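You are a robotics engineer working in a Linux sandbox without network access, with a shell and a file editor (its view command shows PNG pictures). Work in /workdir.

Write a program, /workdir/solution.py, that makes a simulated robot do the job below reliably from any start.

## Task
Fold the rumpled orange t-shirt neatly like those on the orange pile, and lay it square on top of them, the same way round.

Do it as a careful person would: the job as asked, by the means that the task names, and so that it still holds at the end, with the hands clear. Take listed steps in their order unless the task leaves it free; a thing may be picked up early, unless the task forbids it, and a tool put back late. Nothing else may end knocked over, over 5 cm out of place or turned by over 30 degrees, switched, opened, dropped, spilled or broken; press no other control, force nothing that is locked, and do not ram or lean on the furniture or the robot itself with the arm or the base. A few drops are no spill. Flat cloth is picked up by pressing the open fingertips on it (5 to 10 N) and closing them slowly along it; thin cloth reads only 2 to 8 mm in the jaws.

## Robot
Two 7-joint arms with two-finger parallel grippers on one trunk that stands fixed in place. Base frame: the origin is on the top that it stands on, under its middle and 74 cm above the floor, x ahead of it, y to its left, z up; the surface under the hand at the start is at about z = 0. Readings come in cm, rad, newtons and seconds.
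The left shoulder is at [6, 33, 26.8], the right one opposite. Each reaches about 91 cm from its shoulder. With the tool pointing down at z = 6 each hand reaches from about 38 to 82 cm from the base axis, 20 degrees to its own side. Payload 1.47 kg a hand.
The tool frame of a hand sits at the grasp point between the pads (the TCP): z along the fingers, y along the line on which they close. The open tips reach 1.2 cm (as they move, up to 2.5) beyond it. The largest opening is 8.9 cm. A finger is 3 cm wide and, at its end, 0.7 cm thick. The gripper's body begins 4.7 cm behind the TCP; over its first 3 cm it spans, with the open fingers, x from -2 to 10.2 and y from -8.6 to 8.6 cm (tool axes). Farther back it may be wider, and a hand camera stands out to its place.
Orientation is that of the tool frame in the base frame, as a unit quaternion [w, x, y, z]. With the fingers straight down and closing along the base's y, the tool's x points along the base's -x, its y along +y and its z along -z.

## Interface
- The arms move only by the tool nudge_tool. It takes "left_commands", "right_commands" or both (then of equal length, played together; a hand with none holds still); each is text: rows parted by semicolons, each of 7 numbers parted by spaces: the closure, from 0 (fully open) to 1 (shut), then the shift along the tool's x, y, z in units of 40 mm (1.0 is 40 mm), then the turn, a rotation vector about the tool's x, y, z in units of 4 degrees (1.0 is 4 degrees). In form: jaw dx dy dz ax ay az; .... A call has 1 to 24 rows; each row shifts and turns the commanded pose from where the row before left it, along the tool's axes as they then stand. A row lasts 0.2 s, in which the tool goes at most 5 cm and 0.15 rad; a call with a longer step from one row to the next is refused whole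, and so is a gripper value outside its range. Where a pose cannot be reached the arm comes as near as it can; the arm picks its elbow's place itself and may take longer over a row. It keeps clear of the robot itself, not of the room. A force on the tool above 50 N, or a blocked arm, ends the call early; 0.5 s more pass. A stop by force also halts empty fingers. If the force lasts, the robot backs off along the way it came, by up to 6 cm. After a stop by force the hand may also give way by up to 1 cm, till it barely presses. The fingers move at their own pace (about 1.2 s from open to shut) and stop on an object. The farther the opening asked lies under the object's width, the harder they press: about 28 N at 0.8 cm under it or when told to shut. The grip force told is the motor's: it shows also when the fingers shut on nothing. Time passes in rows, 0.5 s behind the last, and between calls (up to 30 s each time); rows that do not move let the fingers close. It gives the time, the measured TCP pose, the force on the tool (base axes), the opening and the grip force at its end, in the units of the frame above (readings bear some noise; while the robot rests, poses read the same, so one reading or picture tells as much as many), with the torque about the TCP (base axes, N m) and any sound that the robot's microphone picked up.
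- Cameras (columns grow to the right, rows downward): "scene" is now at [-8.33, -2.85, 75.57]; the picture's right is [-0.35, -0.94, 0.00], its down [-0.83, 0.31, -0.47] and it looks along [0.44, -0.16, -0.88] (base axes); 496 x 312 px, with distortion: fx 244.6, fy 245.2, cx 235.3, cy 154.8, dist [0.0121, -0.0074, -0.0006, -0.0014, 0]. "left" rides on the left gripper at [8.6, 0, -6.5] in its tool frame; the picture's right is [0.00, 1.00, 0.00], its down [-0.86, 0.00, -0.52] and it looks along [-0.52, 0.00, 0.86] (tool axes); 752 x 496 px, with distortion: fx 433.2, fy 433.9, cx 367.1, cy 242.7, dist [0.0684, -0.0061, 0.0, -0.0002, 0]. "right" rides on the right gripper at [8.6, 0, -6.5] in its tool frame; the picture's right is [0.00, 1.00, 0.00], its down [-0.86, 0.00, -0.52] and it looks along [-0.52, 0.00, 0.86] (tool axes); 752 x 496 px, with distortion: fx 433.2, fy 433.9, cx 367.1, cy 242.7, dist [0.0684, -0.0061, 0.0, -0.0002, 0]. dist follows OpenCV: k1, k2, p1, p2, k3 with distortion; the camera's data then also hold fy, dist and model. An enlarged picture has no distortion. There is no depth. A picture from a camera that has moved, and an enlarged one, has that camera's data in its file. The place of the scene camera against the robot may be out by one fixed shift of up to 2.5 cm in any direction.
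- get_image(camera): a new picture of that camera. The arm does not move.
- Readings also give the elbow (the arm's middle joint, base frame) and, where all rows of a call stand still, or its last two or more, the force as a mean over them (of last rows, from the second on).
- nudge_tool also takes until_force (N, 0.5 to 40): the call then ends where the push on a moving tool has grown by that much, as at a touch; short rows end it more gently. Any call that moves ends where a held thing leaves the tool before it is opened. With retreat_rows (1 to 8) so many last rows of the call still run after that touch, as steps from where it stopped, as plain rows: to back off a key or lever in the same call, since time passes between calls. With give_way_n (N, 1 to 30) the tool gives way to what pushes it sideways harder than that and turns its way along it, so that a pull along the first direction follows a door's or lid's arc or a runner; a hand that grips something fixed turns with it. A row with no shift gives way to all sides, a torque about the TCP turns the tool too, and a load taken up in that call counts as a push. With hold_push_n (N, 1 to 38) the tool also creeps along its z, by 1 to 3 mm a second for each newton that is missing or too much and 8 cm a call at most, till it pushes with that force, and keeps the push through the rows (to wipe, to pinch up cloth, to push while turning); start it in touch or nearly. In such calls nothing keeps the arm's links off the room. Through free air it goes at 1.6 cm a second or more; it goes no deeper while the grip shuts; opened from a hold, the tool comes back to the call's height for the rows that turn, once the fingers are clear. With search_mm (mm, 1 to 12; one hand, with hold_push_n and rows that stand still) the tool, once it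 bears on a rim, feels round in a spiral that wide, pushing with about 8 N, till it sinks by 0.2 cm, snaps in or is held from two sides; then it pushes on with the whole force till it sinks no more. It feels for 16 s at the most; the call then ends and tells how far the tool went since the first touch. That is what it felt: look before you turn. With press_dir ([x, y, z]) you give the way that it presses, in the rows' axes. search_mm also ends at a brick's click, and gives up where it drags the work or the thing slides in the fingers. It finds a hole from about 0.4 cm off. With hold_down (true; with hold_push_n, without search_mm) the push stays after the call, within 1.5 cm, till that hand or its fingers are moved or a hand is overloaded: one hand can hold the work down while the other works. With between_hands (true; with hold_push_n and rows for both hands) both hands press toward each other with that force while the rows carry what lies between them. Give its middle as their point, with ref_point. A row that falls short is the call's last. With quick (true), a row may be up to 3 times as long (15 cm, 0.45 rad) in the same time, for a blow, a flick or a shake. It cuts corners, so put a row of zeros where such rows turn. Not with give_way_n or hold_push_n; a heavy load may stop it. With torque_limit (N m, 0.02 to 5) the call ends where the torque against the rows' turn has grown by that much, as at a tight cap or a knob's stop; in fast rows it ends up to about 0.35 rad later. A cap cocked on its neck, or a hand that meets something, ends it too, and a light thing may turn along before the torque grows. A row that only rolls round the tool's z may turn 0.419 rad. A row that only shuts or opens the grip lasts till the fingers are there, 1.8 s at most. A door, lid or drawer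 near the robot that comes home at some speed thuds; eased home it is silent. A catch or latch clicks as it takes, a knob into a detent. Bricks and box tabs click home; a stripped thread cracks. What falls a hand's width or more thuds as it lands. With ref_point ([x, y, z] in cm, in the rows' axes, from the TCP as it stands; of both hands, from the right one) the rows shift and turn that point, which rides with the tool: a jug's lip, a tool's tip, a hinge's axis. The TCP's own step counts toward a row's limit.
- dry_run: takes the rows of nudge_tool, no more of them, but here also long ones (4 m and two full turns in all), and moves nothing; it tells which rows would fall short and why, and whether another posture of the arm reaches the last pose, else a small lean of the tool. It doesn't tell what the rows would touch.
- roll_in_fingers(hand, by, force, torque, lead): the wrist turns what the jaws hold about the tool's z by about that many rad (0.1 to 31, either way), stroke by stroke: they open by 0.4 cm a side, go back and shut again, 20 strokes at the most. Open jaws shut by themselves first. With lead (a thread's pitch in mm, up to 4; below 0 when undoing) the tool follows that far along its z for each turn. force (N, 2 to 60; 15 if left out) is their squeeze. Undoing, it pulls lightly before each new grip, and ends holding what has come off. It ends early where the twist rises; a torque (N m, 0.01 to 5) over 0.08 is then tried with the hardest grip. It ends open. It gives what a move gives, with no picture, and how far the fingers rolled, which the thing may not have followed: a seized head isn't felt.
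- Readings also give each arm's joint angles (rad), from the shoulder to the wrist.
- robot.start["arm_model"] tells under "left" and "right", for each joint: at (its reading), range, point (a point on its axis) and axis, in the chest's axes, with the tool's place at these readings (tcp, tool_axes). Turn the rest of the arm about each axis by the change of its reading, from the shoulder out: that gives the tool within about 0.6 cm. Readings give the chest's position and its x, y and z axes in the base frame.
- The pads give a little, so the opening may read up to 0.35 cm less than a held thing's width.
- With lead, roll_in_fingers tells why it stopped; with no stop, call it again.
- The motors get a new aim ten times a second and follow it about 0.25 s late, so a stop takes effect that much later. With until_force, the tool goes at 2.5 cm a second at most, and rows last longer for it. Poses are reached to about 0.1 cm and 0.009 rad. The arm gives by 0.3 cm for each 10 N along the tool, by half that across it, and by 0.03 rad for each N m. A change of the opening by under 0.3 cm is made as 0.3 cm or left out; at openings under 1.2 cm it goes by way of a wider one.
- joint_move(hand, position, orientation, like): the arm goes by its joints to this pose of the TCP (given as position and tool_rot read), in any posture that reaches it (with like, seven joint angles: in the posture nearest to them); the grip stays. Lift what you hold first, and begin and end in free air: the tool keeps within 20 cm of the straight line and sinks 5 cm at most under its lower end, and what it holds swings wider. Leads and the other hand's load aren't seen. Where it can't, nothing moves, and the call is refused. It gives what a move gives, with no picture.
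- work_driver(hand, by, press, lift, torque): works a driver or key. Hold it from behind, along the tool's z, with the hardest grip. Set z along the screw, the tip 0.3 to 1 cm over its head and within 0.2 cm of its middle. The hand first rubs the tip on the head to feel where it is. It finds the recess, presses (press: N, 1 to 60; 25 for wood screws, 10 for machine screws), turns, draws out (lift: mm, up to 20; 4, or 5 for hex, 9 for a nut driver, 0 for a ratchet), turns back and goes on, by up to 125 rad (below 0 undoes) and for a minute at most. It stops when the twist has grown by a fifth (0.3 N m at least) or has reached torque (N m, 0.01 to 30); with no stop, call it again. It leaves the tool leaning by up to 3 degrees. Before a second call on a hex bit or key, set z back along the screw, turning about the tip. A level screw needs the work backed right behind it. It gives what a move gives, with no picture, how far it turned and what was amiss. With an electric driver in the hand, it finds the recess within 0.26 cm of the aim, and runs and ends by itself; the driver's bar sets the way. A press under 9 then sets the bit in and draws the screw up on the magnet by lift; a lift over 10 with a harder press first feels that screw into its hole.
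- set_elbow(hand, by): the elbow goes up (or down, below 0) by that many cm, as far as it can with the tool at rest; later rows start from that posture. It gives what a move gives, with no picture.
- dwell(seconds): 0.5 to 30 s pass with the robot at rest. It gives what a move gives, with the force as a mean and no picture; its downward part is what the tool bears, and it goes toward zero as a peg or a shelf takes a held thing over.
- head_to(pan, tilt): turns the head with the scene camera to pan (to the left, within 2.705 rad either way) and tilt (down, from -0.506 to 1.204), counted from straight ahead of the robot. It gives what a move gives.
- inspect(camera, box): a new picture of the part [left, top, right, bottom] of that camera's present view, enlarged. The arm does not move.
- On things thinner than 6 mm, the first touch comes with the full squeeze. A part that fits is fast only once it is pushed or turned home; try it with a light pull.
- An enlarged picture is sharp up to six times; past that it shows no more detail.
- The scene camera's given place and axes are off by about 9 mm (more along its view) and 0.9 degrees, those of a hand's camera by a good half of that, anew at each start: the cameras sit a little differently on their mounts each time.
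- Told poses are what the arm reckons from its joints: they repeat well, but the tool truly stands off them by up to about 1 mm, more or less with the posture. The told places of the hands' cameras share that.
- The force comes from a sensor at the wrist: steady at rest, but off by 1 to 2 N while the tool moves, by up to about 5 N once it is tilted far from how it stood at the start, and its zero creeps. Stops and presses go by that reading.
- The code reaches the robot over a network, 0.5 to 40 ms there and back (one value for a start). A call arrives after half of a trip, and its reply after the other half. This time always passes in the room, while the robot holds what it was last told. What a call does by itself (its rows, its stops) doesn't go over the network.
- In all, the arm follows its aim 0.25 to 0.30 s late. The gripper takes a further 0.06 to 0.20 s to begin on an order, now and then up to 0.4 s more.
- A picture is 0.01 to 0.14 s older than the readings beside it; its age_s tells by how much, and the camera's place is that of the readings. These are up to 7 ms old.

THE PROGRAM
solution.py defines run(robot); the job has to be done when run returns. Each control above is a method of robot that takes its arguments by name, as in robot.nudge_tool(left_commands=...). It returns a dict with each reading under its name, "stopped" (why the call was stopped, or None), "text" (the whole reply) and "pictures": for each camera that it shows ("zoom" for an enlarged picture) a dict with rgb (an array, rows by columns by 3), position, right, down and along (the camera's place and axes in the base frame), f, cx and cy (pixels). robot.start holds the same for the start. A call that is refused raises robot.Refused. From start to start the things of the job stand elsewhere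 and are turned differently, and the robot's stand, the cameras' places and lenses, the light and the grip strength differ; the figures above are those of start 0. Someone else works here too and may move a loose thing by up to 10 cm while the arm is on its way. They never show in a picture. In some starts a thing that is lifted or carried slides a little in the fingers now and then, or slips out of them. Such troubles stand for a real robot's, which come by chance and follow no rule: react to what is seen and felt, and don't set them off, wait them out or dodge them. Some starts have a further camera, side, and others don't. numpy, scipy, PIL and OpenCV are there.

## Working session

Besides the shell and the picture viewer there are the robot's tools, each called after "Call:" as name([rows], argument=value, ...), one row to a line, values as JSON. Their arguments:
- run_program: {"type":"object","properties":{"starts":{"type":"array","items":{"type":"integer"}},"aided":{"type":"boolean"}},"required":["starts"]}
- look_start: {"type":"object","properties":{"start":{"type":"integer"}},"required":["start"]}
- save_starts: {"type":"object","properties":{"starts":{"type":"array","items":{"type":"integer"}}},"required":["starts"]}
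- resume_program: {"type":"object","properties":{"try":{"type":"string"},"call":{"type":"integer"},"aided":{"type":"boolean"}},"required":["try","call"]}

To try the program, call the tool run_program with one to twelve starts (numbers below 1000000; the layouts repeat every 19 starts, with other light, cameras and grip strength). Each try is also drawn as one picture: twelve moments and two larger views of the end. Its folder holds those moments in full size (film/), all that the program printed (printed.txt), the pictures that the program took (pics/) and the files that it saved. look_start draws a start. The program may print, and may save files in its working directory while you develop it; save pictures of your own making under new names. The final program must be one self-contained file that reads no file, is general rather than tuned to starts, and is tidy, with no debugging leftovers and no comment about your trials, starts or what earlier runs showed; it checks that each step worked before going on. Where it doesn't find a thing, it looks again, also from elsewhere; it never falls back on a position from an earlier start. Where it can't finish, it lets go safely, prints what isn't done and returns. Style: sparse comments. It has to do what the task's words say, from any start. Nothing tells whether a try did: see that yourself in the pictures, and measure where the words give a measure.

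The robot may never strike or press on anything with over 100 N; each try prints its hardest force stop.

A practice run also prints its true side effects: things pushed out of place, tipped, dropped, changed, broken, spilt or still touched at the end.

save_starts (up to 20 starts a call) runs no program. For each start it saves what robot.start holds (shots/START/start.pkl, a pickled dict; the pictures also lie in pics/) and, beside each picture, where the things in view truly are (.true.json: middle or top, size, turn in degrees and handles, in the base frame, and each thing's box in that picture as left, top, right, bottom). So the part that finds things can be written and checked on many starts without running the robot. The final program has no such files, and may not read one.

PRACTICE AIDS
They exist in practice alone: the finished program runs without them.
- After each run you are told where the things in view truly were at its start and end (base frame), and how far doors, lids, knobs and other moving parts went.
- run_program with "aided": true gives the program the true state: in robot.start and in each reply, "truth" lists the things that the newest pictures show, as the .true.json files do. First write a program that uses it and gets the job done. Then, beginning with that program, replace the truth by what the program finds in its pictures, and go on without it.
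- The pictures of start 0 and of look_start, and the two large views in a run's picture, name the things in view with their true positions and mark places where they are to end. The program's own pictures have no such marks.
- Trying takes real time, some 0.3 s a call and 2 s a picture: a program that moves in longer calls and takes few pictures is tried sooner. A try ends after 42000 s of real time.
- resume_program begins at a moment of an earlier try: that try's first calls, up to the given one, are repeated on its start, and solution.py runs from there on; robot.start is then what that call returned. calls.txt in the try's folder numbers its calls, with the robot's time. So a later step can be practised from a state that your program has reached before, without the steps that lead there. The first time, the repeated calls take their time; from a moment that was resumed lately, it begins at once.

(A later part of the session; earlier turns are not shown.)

```bash
cd /workdir && cat src/b_vision.py
```

```text
CELL = 0.2
CORNER = np.array([-2.0, -66.0])
GRID = CORNER + CELL * np.indices((390, 640)).transpose(1, 2, 0)

# Half of the flat shirt's outline, across and up from the middle of its hem.
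HEM, ARMPIT, CUFF, SLEEVE, SHOULDER, NECK = np.array([(16.1, 0), (16.2, 24.6), (19.8, 24.0), (24.8, 32.5), (15.0, 37.3), (4.8, 41.4)])
CHEST = np.array([0, 29.0])
HEM_PART = np.array([(-HEM[0], 10), -HEM, HEM, (HEM[0], 10)])
CORNER_PART = np.array([(7, 0), HEM, (HEM[0], 12)])
SLEEVE_PART = np.array([ARMPIT - [0, 3], ARMPIT, CUFF, SLEEVE, SHOULDER])
FAR_HALF = np.array([(-6, 0), HEM, ARMPIT, CUFF, SLEEVE, SHOULDER, NECK])


class Frame:
    """A place on the table: v runs toward the collar, u to the right of that."""

    def __init__(self, origin, angle):
        self.origin, self.angle = np.array(origin, float), wrap(angle)
        self.up, self.side = way(angle), way(angle - 90)

    def __call__(self, uv):
        return self.origin + np.asarray(uv, float) @ [self.side, self.up]

    def local(self, xy):
        return (np.asarray(xy) - self.origin) @ np.transpose([self.side, self.up])


def project(pic, points):
    q = (points - pic["position"]) @ np.transpose([pic["right"], pic["down"], pic["along"]])
    depth = np.maximum(q[..., 2], 0.5)
    x, y = np.clip(q[..., 0] / depth, -1.5, 1.5), np.clip(q[..., 1] / depth, -1.5, 1.5)
    k1, k2, p1, p2, k3 = pic.get("dist", np.zeros(5))
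    r2 = x * x + y * y
    radial = 1 + r2 * (k1 + r2 * (k2 + r2 * k3))
    u = pic["f"] * (x * radial + 2 * p1 * x * y + p2 * (r2 + 2 * x * x)) + pic["cx"]
    v = pic.get("fy", pic["f"]) * (y * radial + p1 * (r2 + 2 * y * y) + 2 * p2 * x * y) + pic["cy"]
    return np.stack([u, v], -1)


def remounted(pic, error):
    """The picture with its camera shifted and turned in its own axes."""
    R = np.array([pic["right"], pic["down"], pic["along"]])
    right, down, along = Rot.from_rotvec(error[3:], degrees=True).as_matrix() @ R
    return {**pic, "position": pic["position"] + error[:3] @ R, "right": right, "down": down, "along": along}


def features(pic):
    """The sight lines of a picture's features in the camera's axes, and what the features look like."""
    points, looks = cv2.SIFT_create(1500, contrastThreshold=0.02).detectAndCompute(cv2.cvtColor(pic["rgb"], cv2.COLOR_RGB2GRAY), None)
    if len(points) < 2:
        return None, None
    lens = np.array([[pic["f"], 0, pic["cx"]], [0, pic.get("fy", pic["f"]), pic["cy"]], [0, 0, 1]])
    flat = cv2.undistortPoints(np.array([[p.pt] for p in points]), lens, np.array(pic.get("dist", np.zeros(5)), float))[:, 0]
    return np.c_[flat, np.ones(len(flat))], looks


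def crossing(first, second, errors):
    """By how many pixels pairs of sight lines miss each other, and how far away. Each side is (hand, picture, lines)."""
    origins, ways = [], []
    for hand, pic, lines in (first, second):
        pic = remounted(pic, errors[hand])
        lines = lines @ [pic["right"], pic["down"], pic["along"]]
        origins.append(pic["position"])
        ways.append(lines / np.linalg.norm(lines, axis=1, keepdims=True))
    base, normal = origins[1] - origins[0], np.cross(*ways)
    size = np.linalg.norm(normal, axis=1) + 1e-9
    ranges = [(np.cross(base, w) * normal).sum(1) / size ** 2 for w in ways]
    return normal @ base / size / np.hypot(*ranges) * pic["f"], np.minimum(*ranges)


def mounting_errors(shots):
    """How each hand's camera sits off its told place, from what several (hand, picture) shots have in common."""
    errors = {h: np.zeros(6) for h in HANDS}
    seen = [(hand, pic, *features(pic)) for hand, pic in shots]
    pairs = []
    for a, b in combinations([s for s in seen if s[2] is not None], 2):
        matches = [(m.queryIdx, m.trainIdx) for m, rival in cv2.BFMatcher().knnMatch(a[3], b[3], k=2) if m.distance < 0.75 * rival.distance]
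        if len(matches) > 4 and np.linalg.norm(a[1]["position"] - b[1]["position"]) > 4:
            i, j = np.transpose(matches)
            miss, far = crossing((*a[:2], a[2][i]), (*b[:2], b[2][j]), errors)
            good = (np.abs(miss) < 14) & (far > 20) & (far < 250)
            if good.sum() > 4:
                pairs.append(((*a[:2], a[2][i[good]]), (*b[:2], b[2][j[good]])))

    def misses(x):
        return np.concatenate([crossing(*pair, dict(zip(HANDS, x.reshape(2, 6))))[0] for pair in pairs] + [0.3 * x])

    return dict(zip(HANDS, least_squares(misses, np.zeros(12), loss="cauchy", f_scale=0.5).x.reshape(2, 6)))


def level_of(pics, middle):
    """The height at which two pictures agree best on the patch around a place."""
    patch = middle + np.mgrid[-7:7:0.15, -7:7:0.15].T

    def agreement(z):
        points = np.dstack([patch, np.full(patch.shape[:2], z)])
        looks = [cv2.remap(p["rgb"][..., 2].astype(np.float32), project(p, points).astype(np.float32), None, cv2.INTER_LINEAR) for p in pics]
        return np.nan_to_num(np.corrcoef(looks[0].ravel(), looks[1].ravel())[0, 1])

    best, level = max((agreement(z), z) for z in np.arange(1, 16, 0.1))
    return level if best > 0.6 else None


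def disc(radius):
    return cv2.getStructuringElement(cv2.MORPH_ELLIPSE, (2 * round(radius / CELL) + 1,) * 2)


def grown(mask, radius):
    return (cv2.dilate if radius > 0 else cv2.erode)(mask.astype(np.uint8), disc(abs(radius))) > 0


def area(mask):
    return mask.sum() * CELL ** 2


def sample(field, points):
    cells = ((points - CORNER) / CELL).astype(np.float32).reshape(1, -1, 2)
    return cv2.remap(field.astype(np.float32), cells[..., 1], cells[..., 0], cv2.INTER_LINEAR, borderMode=cv2.BORDER_REPLICATE)[0]


def block(frame, half, top):
    return np.array([[*frame(half * [u, v]), z] for u in (-1, 1) for v in (-1, 1) for z in (0, top)])


class View:
    """A picture redrawn as a map of the level z; `screens` are convex bodies that hide what is behind them."""

    def __init__(self, pic, z=0.5, screens=()):
        self.pic, self.z = pic, z
        pixels = project(pic, np.dstack([GRID, np.full(GRID.shape[:2], z)])).astype(np.float32)
        clear = np.pad(np.ones(np.subtract(pic["rgb"].shape[:2], 4), np.uint8), 2)
        for body in screens:
            cv2.fillConvexPoly(clear, cv2.convexHull(project(pic, body).astype(np.int32)), 0)
        self.seen = cv2.remap(clear, pixels, None, cv2.INTER_NEAREST) > 0
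        rgb = cv2.remap(cv2.GaussianBlur(pic["rgb"].astype(np.float32), (0, 0), 0.7), pixels, None, cv2.INTER_LINEAR) + 1
        plain = self.seen & (np.ptp(rgb, axis=2) < 0.3 * rgb.max(2)) & (rgb.max(2) > 50)
        if plain.any():
            grey = np.median(rgb[plain], axis=0)
            rgb *= grey.mean() / grey
        self.light = rgb.mean(2)
        red, green, blue = rgb.transpose(2, 0, 1)
        orange = self.seen & (red - blue > 0.36 * red + 3) & (red > 1.15 * green) & (green > 0.9 * blue)
        self.orange = grown(grown(orange, -0.4), 0.4)

    def blobs(self):
        """The patches of orange cloth, print included, largest first."""
        closed = grown(grown(self.orange, 0.4), -0.4).astype(np.uint8)
        rims = sorted(cv2.findContours(closed, cv2.RETR_EXTERNAL, cv2.CHAIN_APPROX_NONE)[0], key=cv2.contourArea, reverse=True)
        return [cv2.fillPoly(np.zeros_like(closed), [rim], 1) > 0 for rim in rims if cv2.contourArea(rim) * CELL ** 2 > 25]

    def print_on(self, blob):
        return grown(blob, -0.6) & self.seen & ~self.orange & (self.light > 0.9 * np.median(self.light[blob]))

    def shows_print(self, place):
        spot = self.seen & (np.linalg.norm(GRID - place, axis=2) < 5.5)
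        cloth = spot & self.orange
        return cloth.any() and area(spot & ~self.orange & (self.light > 0.9 * np.median(self.light[cloth]))) > 5

    def table_edge(self):
        """How far ahead the smooth top gives way to the floor."""
        light = cv2.GaussianBlur(np.log(self.light), (0, 0), 2, sigmaY=0.7)
        rough = np.abs(light - cv2.GaussianBlur(light, (1, 9), 0))
        bare = grown(self.seen, -1.4) & ~grown(self.orange, 3) & (np.abs(GRID[..., 1] + 5) < 38)
        rows = np.array([np.log(np.median(r[b]) + 1e-4) if b.sum() > 50 else np.nan for r, b in zip(rough, bare)])
        steps = np.array([rows[i:i + 15].mean() - rows[i - 15:i].mean() if GRID[i, 0, 0] > 35 else 0 for i in range(len(rows) - 15)])
        best = np.argmax(np.nan_to_num(steps))
        return float(GRID[best, 0, 0] + 0.7) if steps[best] > 0.5 else None


def rectangle(blob):
    """The middle and heading of the long axis, the size, and how well the patch fills it."""
    middle, size, angle = cv2.minAreaRect(GRID[blob].astype(np.float32))
    frame = Frame(middle, angle if size[0] > size[1] else angle + 90)
    return frame, np.sort(size), area(blob) / np.prod(np.add(size, CELL))


def collar_first(view, blob, frame, size):
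    """The frame turned toward the end of a folded shirt that shows the collar's seams."""
    seams = np.hypot(*np.gradient(cv2.GaussianBlur(np.log(view.light), (0, 0), 0.8)))
    u, v = frame.local(GRID).transpose(2, 0, 1)
    cloth = grown(blob, -1.0) & ~grown(view.print_on(blob), 1.0) & (np.abs(u) < 0.3 * size[0])
    ends = [np.mean(seams[cloth & (sign * v > 0.25 * size[1])]) for sign in (1, -1)]
    return Frame(frame.origin, frame.angle + 180 * (ends[1] > ends[0]))


def spaced(line):
    """Points along a counter-clockwise line, and the outward normal at each."""
    counts = [(a, b, max(1, round(dist(a, b) / 0.8))) for a, b in zip(line, line[1:])]
    return (np.vstack([np.linspace(a, b, 2 * n + 1)[1::2] for a, b, n in counts]),
            np.vstack([np.tile(-across(unit(b - a)), (n, 1)) for a, b, n in counts]))


class Shape:
    """The shirt's patch on the table, of which only the `known` part shows."""

    def __init__(self, cloth, known):
        self.cloth, self.known, self.points = cloth, known, GRID[cloth]
        inside = cv2.distanceTransform((cloth | ~known).astype(np.uint8), cv2.DIST_L2, 5)
        outside = cv2.distanceTransform((~cloth).astype(np.uint8), cv2.DIST_L2, 5)
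        self.beyond = (outside - inside + np.where(cloth, 0.5, -0.5)) * CELL
        self.sure = grown(known, -0.6).astype(np.float32)

    def tip(self, direction):
        """The end of the cloth in a direction, and the way in which that corner points."""
        reach = self.points @ direction
        end = self.points[reach > reach.max() - 0.35].mean(0)
        end = self.points[np.argmin(np.linalg.norm(self.points - end, axis=1))]
        return end, unit(end - self.points[np.linalg.norm(self.points - end, axis=1) < 4.5].mean(0))

    def tips(self):
        """The corners that stick out in plain view, the farthest from the middle first."""
        middle, found = self.points.mean(0), []
        for end, outward in sorted((self.tip(way(a)) for a in range(0, 360, 15)), key=lambda t: 0.1 * t[0][0] - dist(t[0], middle)):
            if sample(self.sure, end + outward)[0] > 0.5 and all(dist(end, t[0]) > 6 for t in found):
                found.append((end, outward))
        return found

    def misses(self, frame, rim):
        points = frame(rim)
        return sample(self.beyond, points), sample(self.sure, points) > 0.5

    def misfit(self, frame, rim, normals, unknown):
        gap, sure = self.misses(frame, rim)
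        facing = self.misses(frame, rim - 0.8 * normals)[0] < gap - 0.45
        return np.where(sure, np.where(facing, np.minimum(np.abs(gap), 1.5), 1.5), unknown).mean()

    def find(self, line, corner, side=1, near=None, angles=range(0, 360, 6), unknown=1.2):
        """The frame that lays a stretch of the flat shirt's outline best on the rim, and the mean miss."""
        (rim, normals), corner = spaced(line[::side] * [side, 1]), corner * [side, 1]

        def frame(x):
            return Frame(x[:2] - Frame((0, 0), x[2])(corner), x[2])

        def cost(x):
            return self.misfit(frame(x), rim, normals, unknown)

        def gaps(x):
            return np.prod(self.misses(frame(x), rim), axis=0)

        def slopes(x):
            return np.transpose([(gaps(x + d) - gaps(x - d)) / (2 * d.max()) for d in np.diag([0.2, 0.2, 0.8])])

        contour = max(cv2.findContours(self.cloth.astype(np.uint8), cv2.RETR_EXTERNAL, cv2.CHAIN_APPROX_NONE)[0], key=len)
        places = list(CORNER + CELL * cv2.approxPolyDP(contour, 0.6 / CELL, True)[:, 0, ::-1])
        if near:
            places = [p for p in places if dist(p, near(corner)) < 3.5] + [near(corner)]
            angles = near.angle + np.array([-12, -6, 0, 6, 12])
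        guesses = sorted((np.r_[p, a] for p in places for a in angles), key=cost)[:6]
        best = min((least_squares(gaps, g, slopes, loss="cauchy", f_scale=0.4, x_scale=[1, 1, 3], max_nfev=20).x for g in guesses), key=cost)
        return frame(best), cost(best)

    def hem(self):
        """The shirt's frame if its hem lies flat."""
        frame, miss = self.find(HEM_PART, HEM)
        return frame if miss < 0.32 else None

    def sleeves(self):
        """For each side on which a sleeve lies flat, the shirt's frame as that sleeve tells it."""
        fits = {side: self.find(SLEEVE_PART, SLEEVE, side) for side in (1, -1)}
        return {side: frame for side, (frame, miss) in fits.items() if miss < 0.36}

    def hem_corner(self, near, side):
        """The shirt's frame as one hem corner tells it, if that lies flat about where `near` puts it."""
        frame, miss = self.find(CORNER_PART, HEM, side, near)
        return frame if miss < 0.3 and dist(frame(HEM * [side, 1]), near(HEM * [side, 1])) < 3.5 else None
```

```bash
cd /workdir && cat src/c_skills.py | head -330
```

```text
TIME_LIMIT = 700
BITE = 2.2
SLEEVE_SPOT, HEM_SPOT = np.array([24.6, 31.7]), np.array([16.1, 1.7])
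# With a side of the shirt in the hands: how far each is from the shirt's middle line, and how near to the robot it may come.
SIDE_REACH, NEAREST = {"left": 23.3, "right": 14.2}, {"left": 11.5, "right": 19.0}
PARK = {"left": pose([38, 34], 42, 170, (12, 0)), "right": pose([38, -38], 36, 180, (8, 0))}
OVERHEAD = pose([41, -15], 53, 180, (23, 0))


def camera_over(xy, height, yaw):
    """The pose from which the hand's camera looks straight down on a place."""
    return pose(xy + 4.2 * way(yaw), height - 11.7, yaw, -24 * way(yaw))


def pull(height):
    """How much farther cloth is drawn along the table when its held edge is raised."""
    return height ** 2 / (height + 9)


def height_for(extra):
    return max((extra + np.sqrt(extra ** 2 + 36 * extra)) / 2, 1.2) if extra > 0 else 1.2


def spot(frame, uv, side):
    """A place on the shirt's side edge and the way out from it."""
    return frame(uv * [side, 1]), side * frame.side


def clearance(hold):
    """By how much the arms can take a pair of spots; below zero where they cross or fall short."""
    if hold["right"][1] is None:
        return -1
    left, right = (np.linspace(BASE[h], hold[h][0], 30) for h in HANDS)
    ranges = [dist(hold[h][0], BASE[h]) for h in HANDS]
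    return min(np.linalg.norm(left[:, None] - right, axis=2).min() - 17, 77 - max(ranges), min(ranges) - 16, min(left[-1, 0], right[-1, 0]) - 11)


def shared_out(a, b):
    hold = max({"left": a, "right": b}, {"left": b, "right": a}, key=clearance)
    return hold if clearance(hold) > 0 else None


def span(hold):
    """How far apart the hands may be once they have these spots."""
    return dist(hold["left"][0], hold["right"][0]) - 2 * sum(outward is not None for _, outward in hold.values())


def arc(start, end, high):
    """Poses that turn a held edge over like a page."""
    path = []
    for angle in np.linspace(0, np.pi, 9)[1:]:
        p = start + (end - start) * (1 - np.cos(angle)) / 2
        path.append(change(p, z=p[2] + max(high - start[2] / 2, 0) * np.sin(angle)))
    return path


class Job:
    def __init__(self, robot):
        self.arms = Arms(robot)
        self.mount = {h: np.zeros(6) for h in HANDS}
        self.edge = self.pile = self.size = self.top = self.mark = None
        self.tries = 0

    # Looking

    def travel(self, goals):
        """Moves free hands, rising first where they are low."""
        arms = self.arms
        arms.go({h: [change(arms[h], z=max(arms[h][2], 16)), g, g] for h, g in goals.items()}, 11)

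    def park(self, **goals):
        self.travel(goals)
        for h in goals:
            self.arms.centre_elbow(h)

    def view(self, hand, z=0.5, behind_pile=True):
        arms = self.arms
        pic = remounted(arms.picture(hand), self.mount[hand])
        screens = arms.fingers(hand)
        if arms.holds(OTHER[hand]) and not arms.holds(hand):
            screens += arms.fingers(OTHER[hand]) + [arms.body(OTHER[hand])]
        if behind_pile:
            screens.append(block(self.pile, self.size / 2 + 1.3, self.top + 0.3))
        return View(pic, z, screens)

    def shirt(self, view):
        table = (np.abs(GRID[..., 1]) < 55) & (GRID[..., 0] > 0) & (GRID[..., 0] < self.edge + 1)
        blobs = [b & table for b in view.blobs() if area(b & table) > 60]
        return Shape(max(blobs, key=area), view.seen & (GRID[..., 0] < self.edge - 0.3)) if blobs else None

    def look(self, z=0.5):
        """A view from above and the shirt in it. The left hand may keep its hold."""
        if self.arms.state["t"] > TIME_LIMIT:
            raise GiveUp("the time is up")
        for hand, place in (("right", OVERHEAD), ("right", change(OVERHEAD, xy=[32, -34])), ("left", change(OVERHEAD, xy=[38, 16]))):
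            goals = {**PARK, hand: place}
            if self.arms.holds("left"):
                del goals["left"]
            self.park(**goals)
            view = self.view(hand, z)
            shape = self.shirt(view)
            if shape:
                return view, shape
            self.put_down(*HANDS)
        raise GiveUp("the shirt is nowhere in view")

    def folded_in(self, view):
        """The most rectangular patch with a print, and the middle of that print."""
        found = [b for b in view.blobs() if area(b) > 200 and area(view.print_on(b)) > 15 and rectangle(b)[2] > 0.78]
        if not found:
            return None, None
        blob = max(found, key=lambda b: rectangle(b)[2])
        return blob, GRID[view.print_on(blob)].mean(0)

    def survey(self):
        """Lines the hands' cameras up, and finds the table's far edge and the pile."""
        arms, shots = self.arms, []

        def shoot(**goals):
            self.travel(goals)
            arms.go({h: arms[h] for h in goals})
            shots.extend((h, arms.picture(h)) for h in goals)

        def level_view(index, z):
            hand, pic = shots[index]
            return View(remounted(pic, self.mount[hand]), z)

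        for shift in (0, -14, 14):
            self.park(left=pose([42, 25 + shift], 48, 180, (24, 0)), right=pose([44, -20 + shift], 50, 180, (30, 0)))
            mark = self.folded_in(self.view("left", 5, False))[1]
            if mark is not None:
                break
        else:
            raise Setback("the pile is not in view")
        shoot(**arms.at)
        above = np.maximum(mark, [32, 22])
        shoot(left=camera_over(above, 50, bearing("left", above) + 255), right=pose([38, -24], 46, 265, (5, 0)))
        shoot(left=camera_over(above, 50, bearing("left", above) + 95), right=pose([38, -36], 46, 95, (5, 0)))
        shoot(left=pose([40, 10], 46, 95, (5, 0)))
        shoot(left=camera_over(mark + [16, 3], 50, 175), right=OVERHEAD)
        self.mount = mounting_errors(shots)
        self.top = level_of([level_view(i, 0).pic for i in (2, 7)], mark)
        if not self.top:
            raise Setback("the pictures of the pile disagree")
        edges = [e for e in (level_view(i, 0).table_edge() for i in (0, 1, 7, 8)) if e]
        if not edges:
            raise Setback("the table's edge is not in view")
        self.edge = float(np.median(edges))
        self.measure_pile(level_view(4, self.top - 0.6))

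    def measure_pile(self, view):
        blob, mark = self.folded_in(view)
        if blob is None:
            raise Setback("the pile is not in view")
        frame, self.size, _ = rectangle(blob)
        self.pile, self.mark = collar_first(view, blob, frame, self.size), mark

    def pile_view(self, z):
        self.travel({"left": camera_over(np.maximum(self.pile.origin, [30, 18]), 50, 150), "right": change(OVERHEAD, xy=[42, -26])})
        return self.view("left", z, False)

    def room(self):
        """The y at which the pile begins."""
        return block(self.pile, self.size / 2 + 0.7, 0)[:, 1].min()

    # Gripping

    def grip(self, hand, edge, outward, wish, lean=(0, 0), bite=BITE, gap=4.4, slope=0):
        """Open and shut pose for pinching an edge, at a yaw near `wish`; the jaws turn to stay level where the hand has to lean."""
        lean = in_reach(hand, pose(edge - outward * bite / 2, 0, 0, lean - outward * slope))[4:6]

        def closing(yaw):
            return way(yaw + 90) * np.copysign(1, way(yaw + 90) @ outward)

        def cost(yaw):
            tilt = closing(yaw) @ lean
            return abs(wrap(heading(closing(yaw)) - heading(outward))) + 0.3 * max(abs(yaw - wish) - 45, 0) + 6 * max(-slope - 4 - tilt, tilt - 3, 0)

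        yaw = min(bearing(hand, edge) + np.arange(42, 319, 2), key=cost)
        half = gap / 2 * (closing(yaw) @ outward)
        middle = edge + outward * (half - bite)
        middle[0] = min(middle[0], self.edge - 1.2 - gap / 2 * abs(closing(yaw)[0]))
        wide = pose(middle, 0, yaw, lean, gap)
        return wide, change(wide, xy=middle - closing(yaw) * half, gap=0)

    def pinch(self, grips, thick=0.0, clear=6.0):
        """Presses the open fingertips on the cloth and closes them along it."""
        arms = self.arms
        wide = {h: g[0] for h, g in grips.items()}
        stopped = arms.go({h: [change(arms[h], z=max(arms[h][2], clear + 4)), change(p, z=clear + 6), change(p, z=clear), resting(p, thick + 2.5), resting(p, thick + 2.5)]
                           for h, p in wide.items()}, 9)
        if stopped:
            raise Setback(stopped)
        rest = {h: arms.force(h)[2] for h in grips}
        height = {h: thick + 0.05 for h in grips}
        arms.go({h: [resting(p, height[h] + up) for up in (1.0, 0.3, 0, 0)] for h, p in wide.items()})
        for _ in range(6):
            push = {h: arms.force(h)[2] - rest[h] for h in grips}
            light = [h for h in grips if push[h] < 2.5 and height[h] > -0.05]
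            for h in grips:
                height[h] = max(height[h] + np.clip((push[h] - 7) / 25, -0.28, 0.6), -0.1)
            if not light:
                break
            arms.go({h: [resting(p, height[h])] * 2 for h, p in wide.items()})
        arms.go({h: [resting(a + (b - a) * part, height[h]) for part in (0, 0.35, 0.7, 1, 1)] for h, (a, b) in grips.items()})
        if not all(arms.holds(h) for h in grips):
            raise Missed("a pinch took no cloth")

    def carry(self, goals, step=6.5):
        """Moves hands that hold the shirt."""
        holding = [h for h in HANDS if self.arms.holds(h)]
        stopped = self.arms.go(goals, step)
        if stopped or not all(self.arms.holds(h) for h in holding):
            raise Setback(stopped or "the shirt slipped from a hand")

    def sweep(self, *stations, step=6.5):
        self.carry({h: [station[h] for station in stations] for h in HANDS}, step)

    def release(self, away, lower=False):
        """Opens each hand and draws it off the cloth in the given direction."""
        paths = {}
        for h, direction in away.items():
            here = change(self.arms[h], z=min(self.arms[h][2], 1.5)) if lower else self.arms[h]
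            p = change(here, gap=3.6)
            paths[h] = [here] * lower + [p] + [change(p, xy=p[:2] + out * direction, z=p[2] + up) for out, up in ((1.5, 0.6), (2.5, 3), (2.5, 8))]
        self.arms.go(paths)

    def put_down(self, *hands):
        """Sets down what these hands hold."""
        away = {h: 0.4 * way(90 * SIGN[h]) for h in hands if self.arms.holds(h)}
        if away:
            self.release(away, lower=True)

    # Spreading

    def take(self, hold, wishes, chord):
        """Takes a pair of spots; returns by how much the hands must turn to stand along `chord`."""
        turn = wrap(chord - heading(hold["left"][0] - hold["right"][0]))
        fresh = {h: s for h, s in hold.items() if s[1] is not None}
        self.put_down(*fresh)
        self.pinch({h: self.grip(h, *s, wishes[h] - turn) for h, s in fresh.items()})
        return turn

    def take_tip(self, tips):
        """Takes the shirt by one of these corners; returns the hand that holds it."""
        options = [(h, *t) for t in tips for h in HANDS[::-1] if 19 < dist(t[0], BASE[h]) < 64 and t[0][0] > 12 and SIGN[h] * t[0][1] > -25]
        if not options:
            raise GiveUp("no part of the shirt can be reached")
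        hand, end, outward = options[self.tries % len(options)]
        self.put_down("left")
        self.travel({OTHER[hand]: PARK[OTHER[hand]]})
        self.pinch({hand: self.grip(hand, end, outward, bearing(hand, end) + 170, bite=3.2, gap=5.4)}, thick=0.7, clear=10)
        return hand

    def take_lowest(self, holder):
        """Lets the shirt hang from one hand, lays it out, and takes what hung lowest with the other.

        Returns how far apart the hands may be, and by how much they must turn to stand side by side."""
        arms, free, room = self.arms, OTHER[holder], self.room()
        if holder == "left":
            start, end = np.array([(min(self.edge - 9, 46), -28), (24, min(room - 6, 14))])
        else:
            start, end = np.array([(min(self.edge - 9, 50), min(room - 9, 6)), (25, min(room - 52, -39))])
        back, yaw = unit(start - end), np.clip(arms[holder][3] - bearing(holder, arms[holder]), 130, 230)
        high = pose(start, 54, bearing(holder, start) + yaw, (10, 0), 0)
        low = pose(end, 17, heading(back) % 180 + 90, (0, 0), 0)
        lifted = change(arms[holder], z=max(arms[holder][2], 50 if arms[holder][1] > room - 2 else 25))
        aside, watch = PARK[free], pose(start + [1, 0] - 7 * back, 38, 180, (18, 0))
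        self.carry({holder: [lifted, high, high, high], free: [change(arms[free], z=max(arms[free][2], 20), gap=SPAN), aside]}, 7.5)
        arms.centre_elbow(free)
        self.carry({holder: [(high + low) / 2, low, low], free: [aside, (aside + watch) / 2, watch]}, 6)
        shape = self.shirt(self.view(free))
        tip, outward = shape.tip(back) if shape else (end, back)
        if dist(tip, end) < 20:
            raise Missed("the shirt did not unfold")
        turn = wrap(90 - heading(back * SIGN[free]))
        self.pinch({free: self.grip(free, tip, outward, 180 - turn)}, thick=0.1)
        return min(dist(tip, end) + 4, 46), turn

    def lay_out(self, length, turn, depth=32):
        """Hangs the shirt between the hands and draws `depth` of it over the far edge onto the table."""
        arms, edge, middle = self.arms, self.edge, min(self.room() - 26.5, -12.5)
        yaws = {"left": np.clip(arms["left"][3] + turn, 90, 215), "right": np.clip(arms["right"][3] + turn, 155, 270)}

        def line(x, z, lean):
            return {h: pose([x, middle + SIGN[h] * length / 2], z, yaws[h], (lean, 0), 0) for h in HANDS}

        near = np.clip(edge - 2 - depth, 23, 28.5)
        self.sweep({h: change(arms[h], z=max(arms[h][2], 14)) for h in HANDS}, line(edge - 12, 44, 15), line(edge + 1, 46, 20), line(edge + 1, 46, 20))
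        self.sweep(line(edge + 3, 5, 22), line(edge - 8, 4, 15), line(near, max(height_for(near + depth + 2 - edge), 2.5), 0))

    def lay_by_side(self, hold, width):
        """Lays the shirt by a sleeve and a hem corner. Returns its middle line's x if it is face down and still in the hands."""
        arms, edge = self.arms, self.edge
        ahead = SIDE_REACH["left"] - SIDE_REACH["right"]
        turn = self.take(hold, {"left": 90, "right": 130}, 90)
        yaws = {"left": 90, "right": 90 if arms["right"][3] + turn < 180 else 270}
        y = np.clip(self.room() - 1.5 - NECK[1], -40, -28) + HEM_SPOT[1]

        def hands(left, right):
            return {h: pose([x, y + width * (h == "left")], z, yaws[h], (lean, 0), 0) for h, (x, z, lean) in zip(HANDS, (left, right))}

        def drawn_to(middle):
            xs = {h: max(middle - SIDE_REACH[h], NEAREST[h]) for h in HANDS}
            return hands(*[(xs[h], height_for(xs[h] - middle + SIDE_REACH[h]), -18 * (h == "left")) for h in HANDS])

        hang = hands((edge + 1, 43 + ahead, 20), (edge + 1, 43, 20))
        self.sweep({h: change(arms[h], z=max(arms[h][2], 14)) for h in HANDS}, hands((edge - 14, 40 + ahead, 15), (edge - 10, 40, 15)), hang, hang)
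        x = max(edge - 27, 23)
        middle = x + SIDE_REACH["left"] - pull(12)
        self.sweep(hands((edge + 3, 5 + ahead, 20), (edge + 3, 5, 20)), hands((edge - 3 - ahead, 5, 15), (edge - 5, 3, 15)),
                   hands((x, 12, 20), (middle - SIDE_REACH["right"] + pull(4), 4, 5)))
        if self.view("left", 1.0).shows_print([middle, y - HEM_SPOT[1] + CHEST[1]]):
            self.sweep(drawn_to(min(edge - SLEEVE[0] - 3, 35)))
            self.put_down(*HANDS)
            return None
        middle = np.clip(edge - 26, 29, 35)
        self.sweep(drawn_to(middle))
        return middle

    def kept(self):
        return [(self.arms["left"][:2], None)] if self.arms.holds("left") else []

    def side_hold(self, view, shape, hem, sleeves):
        """A sleeve for the left hand and the hem corner below it for the right, and how far apart they are along the shirt."""
        options = []
        for side, frame in sleeves.items():
            corner = shape.hem_corner(frame, side)
```

```bash
cd /workdir && cat src/c_skills.py | tail -n +331; cat dev.py; cat reh.py
```

```text
            if corner:
                hold = {"left": spot(frame, SLEEVE_SPOT, side), "right": spot(corner, HEM_SPOT, side)}
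                options.append((view.shows_print(frame(CHEST)) == (side > 0), hold, SLEEVE_SPOT[1] - HEM_SPOT[1]))
        for held in self.kept() if hem else []:
            u, v = hem.local(held[0]) + [0, pull(self.arms["left"][2])]
            self.note("kept", u, v)
            if abs(abs(u) - 22.3) < 3.5 and 28 < v < 36:
                options.append((True, {"left": held, "right": spot(hem, HEM_SPOT, np.sign(u))}, min(v + 0.5, SLEEVE_SPOT[1]) - HEM_SPOT[1]))
        options = [o for o in options if clearance(o[1]) > 0]
        return max(options, key=lambda o: o[0])[1:] if options else None

    def sleeve_hold(self, shape, sleeves):
        spots = [spot(frame, SLEEVE_SPOT, side) for side, frame in sleeves.items()]
        for side, frame in sleeves.items():
            for tip in self.kept() + shape.tips():
                u, v = frame.local(tip[0])
                if side * u < -16 and abs(v - SLEEVE[1]) < 10:
                    spots.append(tip)
        return next(filter(None, (shared_out(spots[0], other) for other in spots[1:])), None)

    def neighbour_hold(self, shape):
        """The farthest corner, and another about a hem's length from it."""
        apex, *tips = sorted(shape.tips() + self.kept(), key=lambda t: -t[0][0]) or [None]
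        tips = sorted((t for t in tips if 26 < dist(t[0], apex[0]) < 39), key=lambda t: abs(dist(t[0], apex[0]) - 2 * HEM[0]))
        return next(filter(None, (shared_out(apex, t) for t in tips)), None)

    def spread(self):
        """Lays the shirt out by ever better corners, till it lies face down with its near side in the hands."""
        arms, wishes = self.arms, {"left": 160, "right": 200}
        holders = [h for h in HANDS if arms.holds(h)]
        if len(holders) == 2:
            self.release({holders.pop(): np.zeros(2)})
        if holders:
            self.lay_out(*self.take_lowest(holders[0]))
        stretched = bool(holders)
        while True:
            self.put_down("right")
            view, shape = self.look()
            hem, sleeves = shape.hem(), shape.sleeves()
            side, pair = self.side_hold(view, shape, hem, sleeves), self.sleeve_hold(shape, sleeves)
            guess = stretched and not sleeves and self.neighbour_hold(shape)
            corners = hem and shared_out(spot(hem, HEM_SPOT, 1), spot(hem, HEM_SPOT, -1)) or guess
            self.note("seen", "hem" if hem else "", list(sleeves), "->", "side" if side else "sleeves" if pair else "corners" if corners else "tip")
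            stretched = False
            if side:
                middle = self.lay_by_side(*side)
                if middle:
                    return middle
            elif pair:
                self.lay_out(np.clip(span(pair), 43, 45.3), self.take(pair, wishes, 90))
            elif corners:
                self.lay_out(span(corners), self.take(corners, wishes, 90), 37)
                self.put_down(*HANDS)
            else:
                tips = [spot(frame, SLEEVE_SPOT, s) for s, frame in sleeves.items()] + shape.tips()
                if arms.holds("left"):
                    tips.sort(key=lambda t: -t[0][0])
                self.lay_out(*self.take_lowest(self.take_tip(tips)))
                stretched = True

    # Folding

    def fold_near_side(self):
        arms, middle = self.arms, self.spread()
        crease = self.size[0] / 2 + 0.3
        paths = {}
        for h in HANDS:
            flap = SIDE_REACH[h] - crease
            paths[h] = arc(arms[h], change(arms[h], xy=[middle - crease + flap, arms[h][1]], z=1.3, lean=(-25, 0)), 0.7 * flap)
        self.carry(paths, 4.6)
        self.release({h: way(0) for h in HANDS})

    def fold_far_side(self):
        arms, half = self.arms, self.size[0] / 2
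        view, shape = self.look()
        frame, miss = shape.find(FAR_HALF, HEM, angles=range(60, 121, 5), unknown=0.5)
        u, v = frame.local(shape.points).T
        near = [np.percentile(u[np.abs(v - at) < 4], 0.7) if (np.abs(v - at) < 4).any() else 0 for at in (6, 33)]
        self.note("near fold", frame.origin, frame.angle, miss, near, u.min(), v.min(), v.max())
        if miss > 0.6 or np.abs(np.add(near, half)).max() > 3.5:
            raise Setback("the first side is not folded square")
        width = 2 * half + np.clip(-0.6 * (near[1] + half), -0.8, 0.8)
        crease = [frame([side + width + 0.3, at]) for side, at in zip(near, (6, 33))]
        outward = -across(unit(crease[1] - crease[0]))
        sleeve, corner = shape.sleeves().get(1, frame), shape.hem_corner(frame, 1) or frame
        self.pinch({"left": self.grip("left", *spot(sleeve, SLEEVE_SPOT, 1), 90), "right": self.grip("right", *spot(corner, HEM_SPOT, 1), 90)})
        shift = 35.5 - crease[0][0] + width / 2
        shift *= shift > 2
        paths = {}
        for h in HANDS:
            flap = (arms[h][:2] - crease[0]) @ outward
            start = change(arms[h], xy=arms[h][:2] + shift * outward, z=1.0)
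            paths[h] = [start] * 2 + arc(start, change(start, xy=start[:2] - 2 * flap * outward, z=1.7, lean=25 * outward), 0.7 * flap)
        self.carry(paths, 4.6)
        self.release({h: -outward for h in HANDS})

    def folded(self, z):
        """The frame at the right-hand end of the folded shirt, its size, and how well it fills that."""
        frame, size, fill = rectangle(self.look(z)[1].cloth)
        if abs(frame.up[1]) < 0.7:
            frame, size = Frame(frame.origin, frame.angle + 90), size[::-1]
        frame = Frame(frame.origin, frame.angle + 180 * (frame.up[1] < 0))
        self.note("folded", frame.origin, frame.angle, size, fill)
        return Frame(frame([0, -size[1] / 2]), frame.angle), size, fill

    def fold_hem(self):
        arms = self.arms
        frame, (width, length), fill = self.folded(0.9)
        if abs(width - self.size[0]) > 6 or abs(length - NECK[1]) > 5 or fill < 0.7:
            raise Setback("the sides are not folded square")
        apart = {h: -SIGN[h] * 12 * frame.side for h in HANDS}
        self.pinch({h: self.grip(h, frame([SIGN[h] * (width / 2 - 1.9), 0.3]), -frame.up, 180, apart[h]) for h in HANDS}, thick=0.25)
        crease = length - self.size[1] - 0.9
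        paths = {}
        for h in HANDS:
            u, v = frame.local(arms[h][:2])
            end = change(arms[h], xy=frame([u, 2 * crease - v]), z=2.6, yaw=frame.angle + 90, lean=apart[h] - 25 * frame.up)
            paths[h] = arc(arms[h], end, 0.7 * (crease - v))
        self.carry(paths, 4.6)
        self.release({h: frame.up for h in HANDS})

    def stack(self):
        """Takes the folded shirt by its fold, and lays it on the pile with the other face up."""
        self.measure_pile(self.pile_view(self.top - 0.6))
        frame, (width, length), fill = self.folded(1.2)
        if np.abs(np.subtract((width, length), self.size)).max() > 7 or fill < 0.7:
            raise Setback("the shirt is not folded square")
        pile, bite = self.pile, 2.8
        spots = {"left": 1.9 - width / 2, "right": width / 2 - 1.9}
        self.pinch({h: self.grip(h, frame([u, 0]), -frame.up, 180, -1.6 * u * frame.side, bite, 5.5, 20) for h, u in spots.items()}, thick=0.1)
        turn = wrap(pile.angle + 180 - frame.angle)

        def held(place, z, lean):
            """Both hands across a frame whose v runs toward the pile's far end."""
            return {h: pose(place([u, 0]), z, place.angle + 90, -1.6 * u * place.side - lean * place.up, 0) for h, u in spots.items()}

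        def over(v, z, lean):
            return held(Frame(pile([0, -v]), frame.angle + turn), self.top + z, lean)

        half = self.size[1] / 2
        start = over(-half - 0.5, length + 1, 15)
        midway = Frame((frame([0, 14]) + pile([0, half])) / 2 + [5, 0], frame.angle + turn / 2)
        self.sweep(held(Frame(frame([0, 9]), frame.angle), 14, -5), held(Frame(frame([0, 15]), frame.angle), length + 6, 0),
                   held(midway, self.top + length + 2, 5), start, start, start)
        end = length / 2 - bite
        self.sweep(over(-half, length - 4, 15), over(-2, 11, 20), over(end - 3, 4, 28), over(end, 1.5, 30), step=4)
        self.release({h: -pile.up for h in HANDS})

    def let_go(self):
        """Opens both hands where they are and clears them away."""
        self.release({h: np.zeros(2) for h in HANDS}, lower=all(self.arms[h][2] < 19 for h in HANDS))
        self.park(**PARK)

    def note(self, *a): pass


def run(robot):
    job = Job(robot)
    steps = [job.survey, job.fold_near_side, job.fold_far_side, job.fold_hem, job.stack]
    step = 0
    try:
        while step < len(steps):
            try:
                steps[step]()
                step, job.tries = step + 1, 0
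            except Setback as setback:
                job.note("SETBACK", setback)
                job.tries += 1
                if step == 0 and job.tries > 2:
                    raise GiveUp(setback)
                if isinstance(setback, Missed):
                    job.let_go()
                if not isinstance(setback, Missed) or job.tries > 2:
                    step = min(step, 1)
    except GiveUp as reason:
        print("Not done:", reason)
        job.let_go()
    job.park(**PARK)cat: dev.py: No such file or directory
cat: reh.py: No such file or directory
```

```bash
cd /workdir && cat src/dev.py; cat src/reh.py; ls runs | tail -20; ls runs/010_start0
```

```text
# ---- development only
import pickle, time, traceback
np.set_printoptions(precision=1, suppress=True, linewidth=250)
T0 = time.time(); LIMIT = 6800; _log = open("log.txt", "w"); _run = run
class TimeUp(Exception): pass
def log(*a): print(*[round(float(x), 2) if isinstance(x, (float, np.floating)) else np.array(x) if isinstance(x, list) else x for x in a], file=_log, flush=True)

class Spy:
    def __init__(s, robot):
        s.r = robot; s.start = robot.start; s.Refused = robot.Refused; s.last = dict(robot.start); s.n = 0; s.stage = ""; s.job = None; s.shirt = None; s.cam = None
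        pics = s.start["pictures"]
        if "scene" in pics and "side" not in pics:
            s.cam = ("scene", None); s.call("head_to", pan=-0.1, tilt=1.1)
        for c in ("scene", "side"):
            if c in pics and pics[c]["position"][0] > 300 and pics[c]["position"][1] < 250 and not s.cam:
                uv = project(pics[c], np.array([[x, y, z] for x in (10, 62) for y in (-48, 45) for z in (-12, 58)], float))
                s.cam = (c, [int(v) for v in (*uv.min(0), *uv.max(0))])
    def call(s, name, **k):
        if time.time() - T0 > LIMIT and s.stage != "end": raise TimeUp()
        try: out = getattr(s.r, name)(**k)
        except s.Refused as e: log("   REFUSED", name, str(e)[:300]); raise
        s.n += 1; s.last.update(out)
        s.shirt = next((t for t in out.get("truth") or [] if t["name"] == "orange t-shirt"), s.shirt)
        if name in ("nudge_tool", "joint_move", "set_elbow"):
            o = s.last; rows = max([v.count(";") + 1 for v in k.values() if isinstance(v, str)], default=0)
            log(f"   #{s.n} {name[:5]}{rows} t={o['t']:.1f} r={time.time() - T0:.0f}", *[f"{h[0]}{np.array(o[h + '_position'])} F{np.array(o[h + '_wrist_force'])} w{o[h + '_gripper_width']} q{np.array(o[h + '_joint angles'])}" for h in HANDS],
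                (o["stopped"] or "")[:110], *[l[:200] for l in o["text"].split("\n") if "short" in l or "sound" in l or "thud" in l])
            if name == "nudge_tool" and s.stage not in ("survey", "") and min(o[h + "_gripper_width"] for h in HANDS) < 4: s.shot()
        if name == "get_image" and k["camera"] in HANDS:
            j = s.job; o = s.last
            pickle.dump({"pic": out["pictures"][k["camera"]], "truth": out.get("truth"), "state": {a: v for a, v in o.items() if a not in ("pictures", "truth")}, "hand": k["camera"],
                         "job": j and {a: v if a != "pile" or v is None else (v.origin, v.angle) for a, v in vars(j).items() if a != "arms"}}, open(f"v{s.n:03d}_{s.stage}.pkl", "wb"))
        return out
    def shot(s):
        if not s.cam: return
        n = s.n
        out = s.call("inspect", camera=s.cam[0], box=s.cam[1]) if s.cam[1] else s.call("get_image", camera=s.cam[0])
        cv2.imwrite(f"s{n:03d}_{s.stage}.jpg", out["pictures"]["zoom" if s.cam[1] else s.cam[0]]["rgb"][:, :, ::-1])
    def __getattr__(s, name): return lambda **k: s.call(name, **k)

def run(robot):
    spy = Spy(robot)
    Job.note = lambda self, *a: log("NOTE", *a)
    def hook(name):
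        f = getattr(Job, name)
        def g(self, *a, **k):
            spy.job = self; before, spy.stage = spy.stage, name; r = "FAIL"
            try: r = f(self, *a, **k); return r
            finally:
                t = spy.shirt
                log(f"{name} ->", r if isinstance(r, (str, bool, float, np.bool_)) else "", f"t={spy.last['t']:.0f}", *([f"hem {t['own_corners'][:2]} sleeves {t['own_corners'][2:]} neck {t['neck']} open {t['lies_open']} top {t['top_z']}"] if t and "own_corners" in t else []))
                spy.stage = before
        setattr(Job, name, g)
    for name in STAGES: hook(name)
    try: _run(spy)
    except TimeUp: log("TIME UP")
    except Exception: log(traceback.format_exc()); print(traceback.format_exc()[-600:])
    spy.stage = "end"
    try:
        j = spy.job
        if not any(j.arms.holds(h) for h in HANDS):
            j.travel({"left": camera_over(j.pile.origin + [3, 0], 45, 150), "right": OVERHEAD if j.pile.origin[1] > 25 else change(OVERHEAD, xy=[42, -26])}); j.arms.picture("right"); j.arms.picture("left")
            j.travel({"left": pose(j.pile.origin + [24, 4], 12, 20 + 300, (5, 0))}) if False else None
            log("TRUTH", spy.last.get("truth"))
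    except Exception: log(traceback.format_exc())
STAGES = "survey take_tip take take_lowest lay_out lay_by_side fold_near_side fold_far_side fold_hem stack let_go".split()

# ---- rehearsal in the air (development only)
LIFT = [9.0]; FULL = False
def rehearse(robot):
    job = Job(robot); arms = job.arms
    job.survey(); job.note("survey", job.edge, job.pile.origin, job.pile.angle, job.size, job.top, job.mount)
    _rows, _measured = Arms.rows, Arms.measured
    def rows(self, hand, poses): return _rows(self, hand, [change(p, z=p[2] + LIFT[0] * np.clip((40 - p[2]) / 30, 0, 1)) for p in poses])
    def measured(self, hand, gap, near=None):
        p = _measured(self, hand, gap, near); zs = np.arange(-5, 90, 0.5)
        return change(p, z=np.interp(p[2], zs + LIFT[0] * np.clip((40 - zs) / 30, 0, 1), zs))
    Arms.rows, Arms.measured = rows, measured
    Arms.holds = lambda self, h: bool(self.at[h][6] == 0)
    Arms.force = lambda self, h: np.array([0, 0, 7.0 * (self.at[h][2] < 1.9)])
    View.shows_print = lambda self, p: False
    E = job.edge; hem = np.clip(job.room() - 1.5 - NECK[1], -40, -28); fake = []
    def shape(poly):
        m = cv2.fillPoly(np.zeros(GRID.shape[:2], np.uint8), [np.round((np.array(poly) - CORNER)[:, ::-1] / CELL).astype(np.int32)], 1) > 0
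        return Shape(m & (GRID[..., 0] < E + 0.3), GRID[..., 0] < E - 0.3)
    Job.shirt = lambda self, view: shape(fake[-1])
    mid = min(job.room() - 26.5, -12.5); near = np.clip(E - 34, 23, 28.5); far = min(near + 31, E - 3); wishes = {"left": 160, "right": 200}
    fake.append([(20, -10), (30, -10), (30, 0), (20, 0)])
    if FULL:
        job.look(); h = job.take_tip([(np.array([23.0, mid + 13]), way(135))])
        end = np.array([25, min(job.room() - 52, -39)]); b = unit(np.array([min(E - 9, 50), min(job.room() - 9, 6)]) - end)
        fake.append([end, end + 43 * b, end + 20 * b + 5 * across(b)])
        job.lay_out(*job.take_lowest(h)); job.put_down("right"); job.look()
        pair = {"left": (np.array([far - 5, mid + 15]), way(80)), "right": (np.array([near, mid - 25]), way(-100))}
        job.lay_out(45, job.take(pair, wishes, 90)); job.put_down("right"); job.look()
        hold = {"left": job.kept()[0], "right": (np.array([far - 1.7, mid + 16]), way(90))}
    else:
        job.look(); hold = {"left": (np.array([near, mid + 25]), way(90)), "right": (np.array([far - 1.7, mid + 16]), way(90))}
    Job.spread = lambda self: self.lay_by_side(hold, 30)
    job.fold_near_side()
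    xc = np.clip(E - 26, 29, 35); f = Frame((xc, hem), 90)
    fake.append(f([(-9.3, 0), HEM, ARMPIT, CUFF, SLEEVE, SHOULDER, NECK, (-4.8, 41.4), (-9.3, 39.5)])); job.fold_far_side()
    f = Frame((35.3, hem), 90)
    fake.append(f([(-9.4, 0), (9.4, 0), (9.4, 41), (-9.4, 41)])); job.fold_hem()
    fake.append(f([(-9.4, 18.5), (9.4, 18.5), (9.4, 41), (-9.4, 41)]))
    _sweep = Job.sweep
    def sweep(self, *a, **k):
        if "step" in k and LIFT[0]:
            arms.go({h: arms[h] for h in HANDS}); LIFT[0] = 1.5; arms.at = {h: arms.measured(h, 0, arms[h][3]) for h in HANDS}
        _sweep(self, *a, **k)
    Job.sweep = sweep
    job.stack(); job.park(**PARK)
_run = rehearse
007_start6
007_start8
008_start10
008_start15
008_start4
008_start5
008_start6
008_start8
009_start0
009_start11
009_start13
009_start2
009_start7
009_start9
010_start0
010_start14
010_start16
010_start18
010_start4
010_start8
calls.txt
film
film.png
log.txt
pics
printed.txt
s028_take_tip.jpg
s030_take_lowest.jpg
s032_take_lowest.jpg
s035_take_lowest.jpg
s037_take_lowest.jpg
s039_take_lowest.jpg
s041_lay_out.jpg
s043_lay_out.jpg
s048_take.jpg
s052_take.jpg
s054_lay_out.jpg
s056_lay_out.jpg
s062_take.jpg
s064_take.jpg
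s066_take.jpg
s068_lay_by_side.jpg
s070_lay_by_side.jpg
s073_lay_by_side.jpg
s075_fold_near_side.jpg
s077_fold_near_side.jpg
s083_fold_far_side.jpg
s085_fold_far_side.jpg
s087_fold_far_side.jpg
s093_fold_hem.jpg
s095_fold_hem.jpg
s097_fold_hem.jpg
solution.py
v003_survey.pkl
v006_survey.pkl
v007_survey.pkl
v010_survey.pkl
v011_survey.pkl
v014_survey.pkl
v015_survey.pkl
v018_survey.pkl
v021_survey.pkl
v022_survey.pkl
v024_.pkl
v034_take_lowest.pkl
v047_.pkl
v061_.pkl
v072_lay_by_side.pkl
v080_fold_far_side.pkl
v090_fold_hem.pkl
v100_stack.pkl
v102_end.pkl
v103_end.pkl
```

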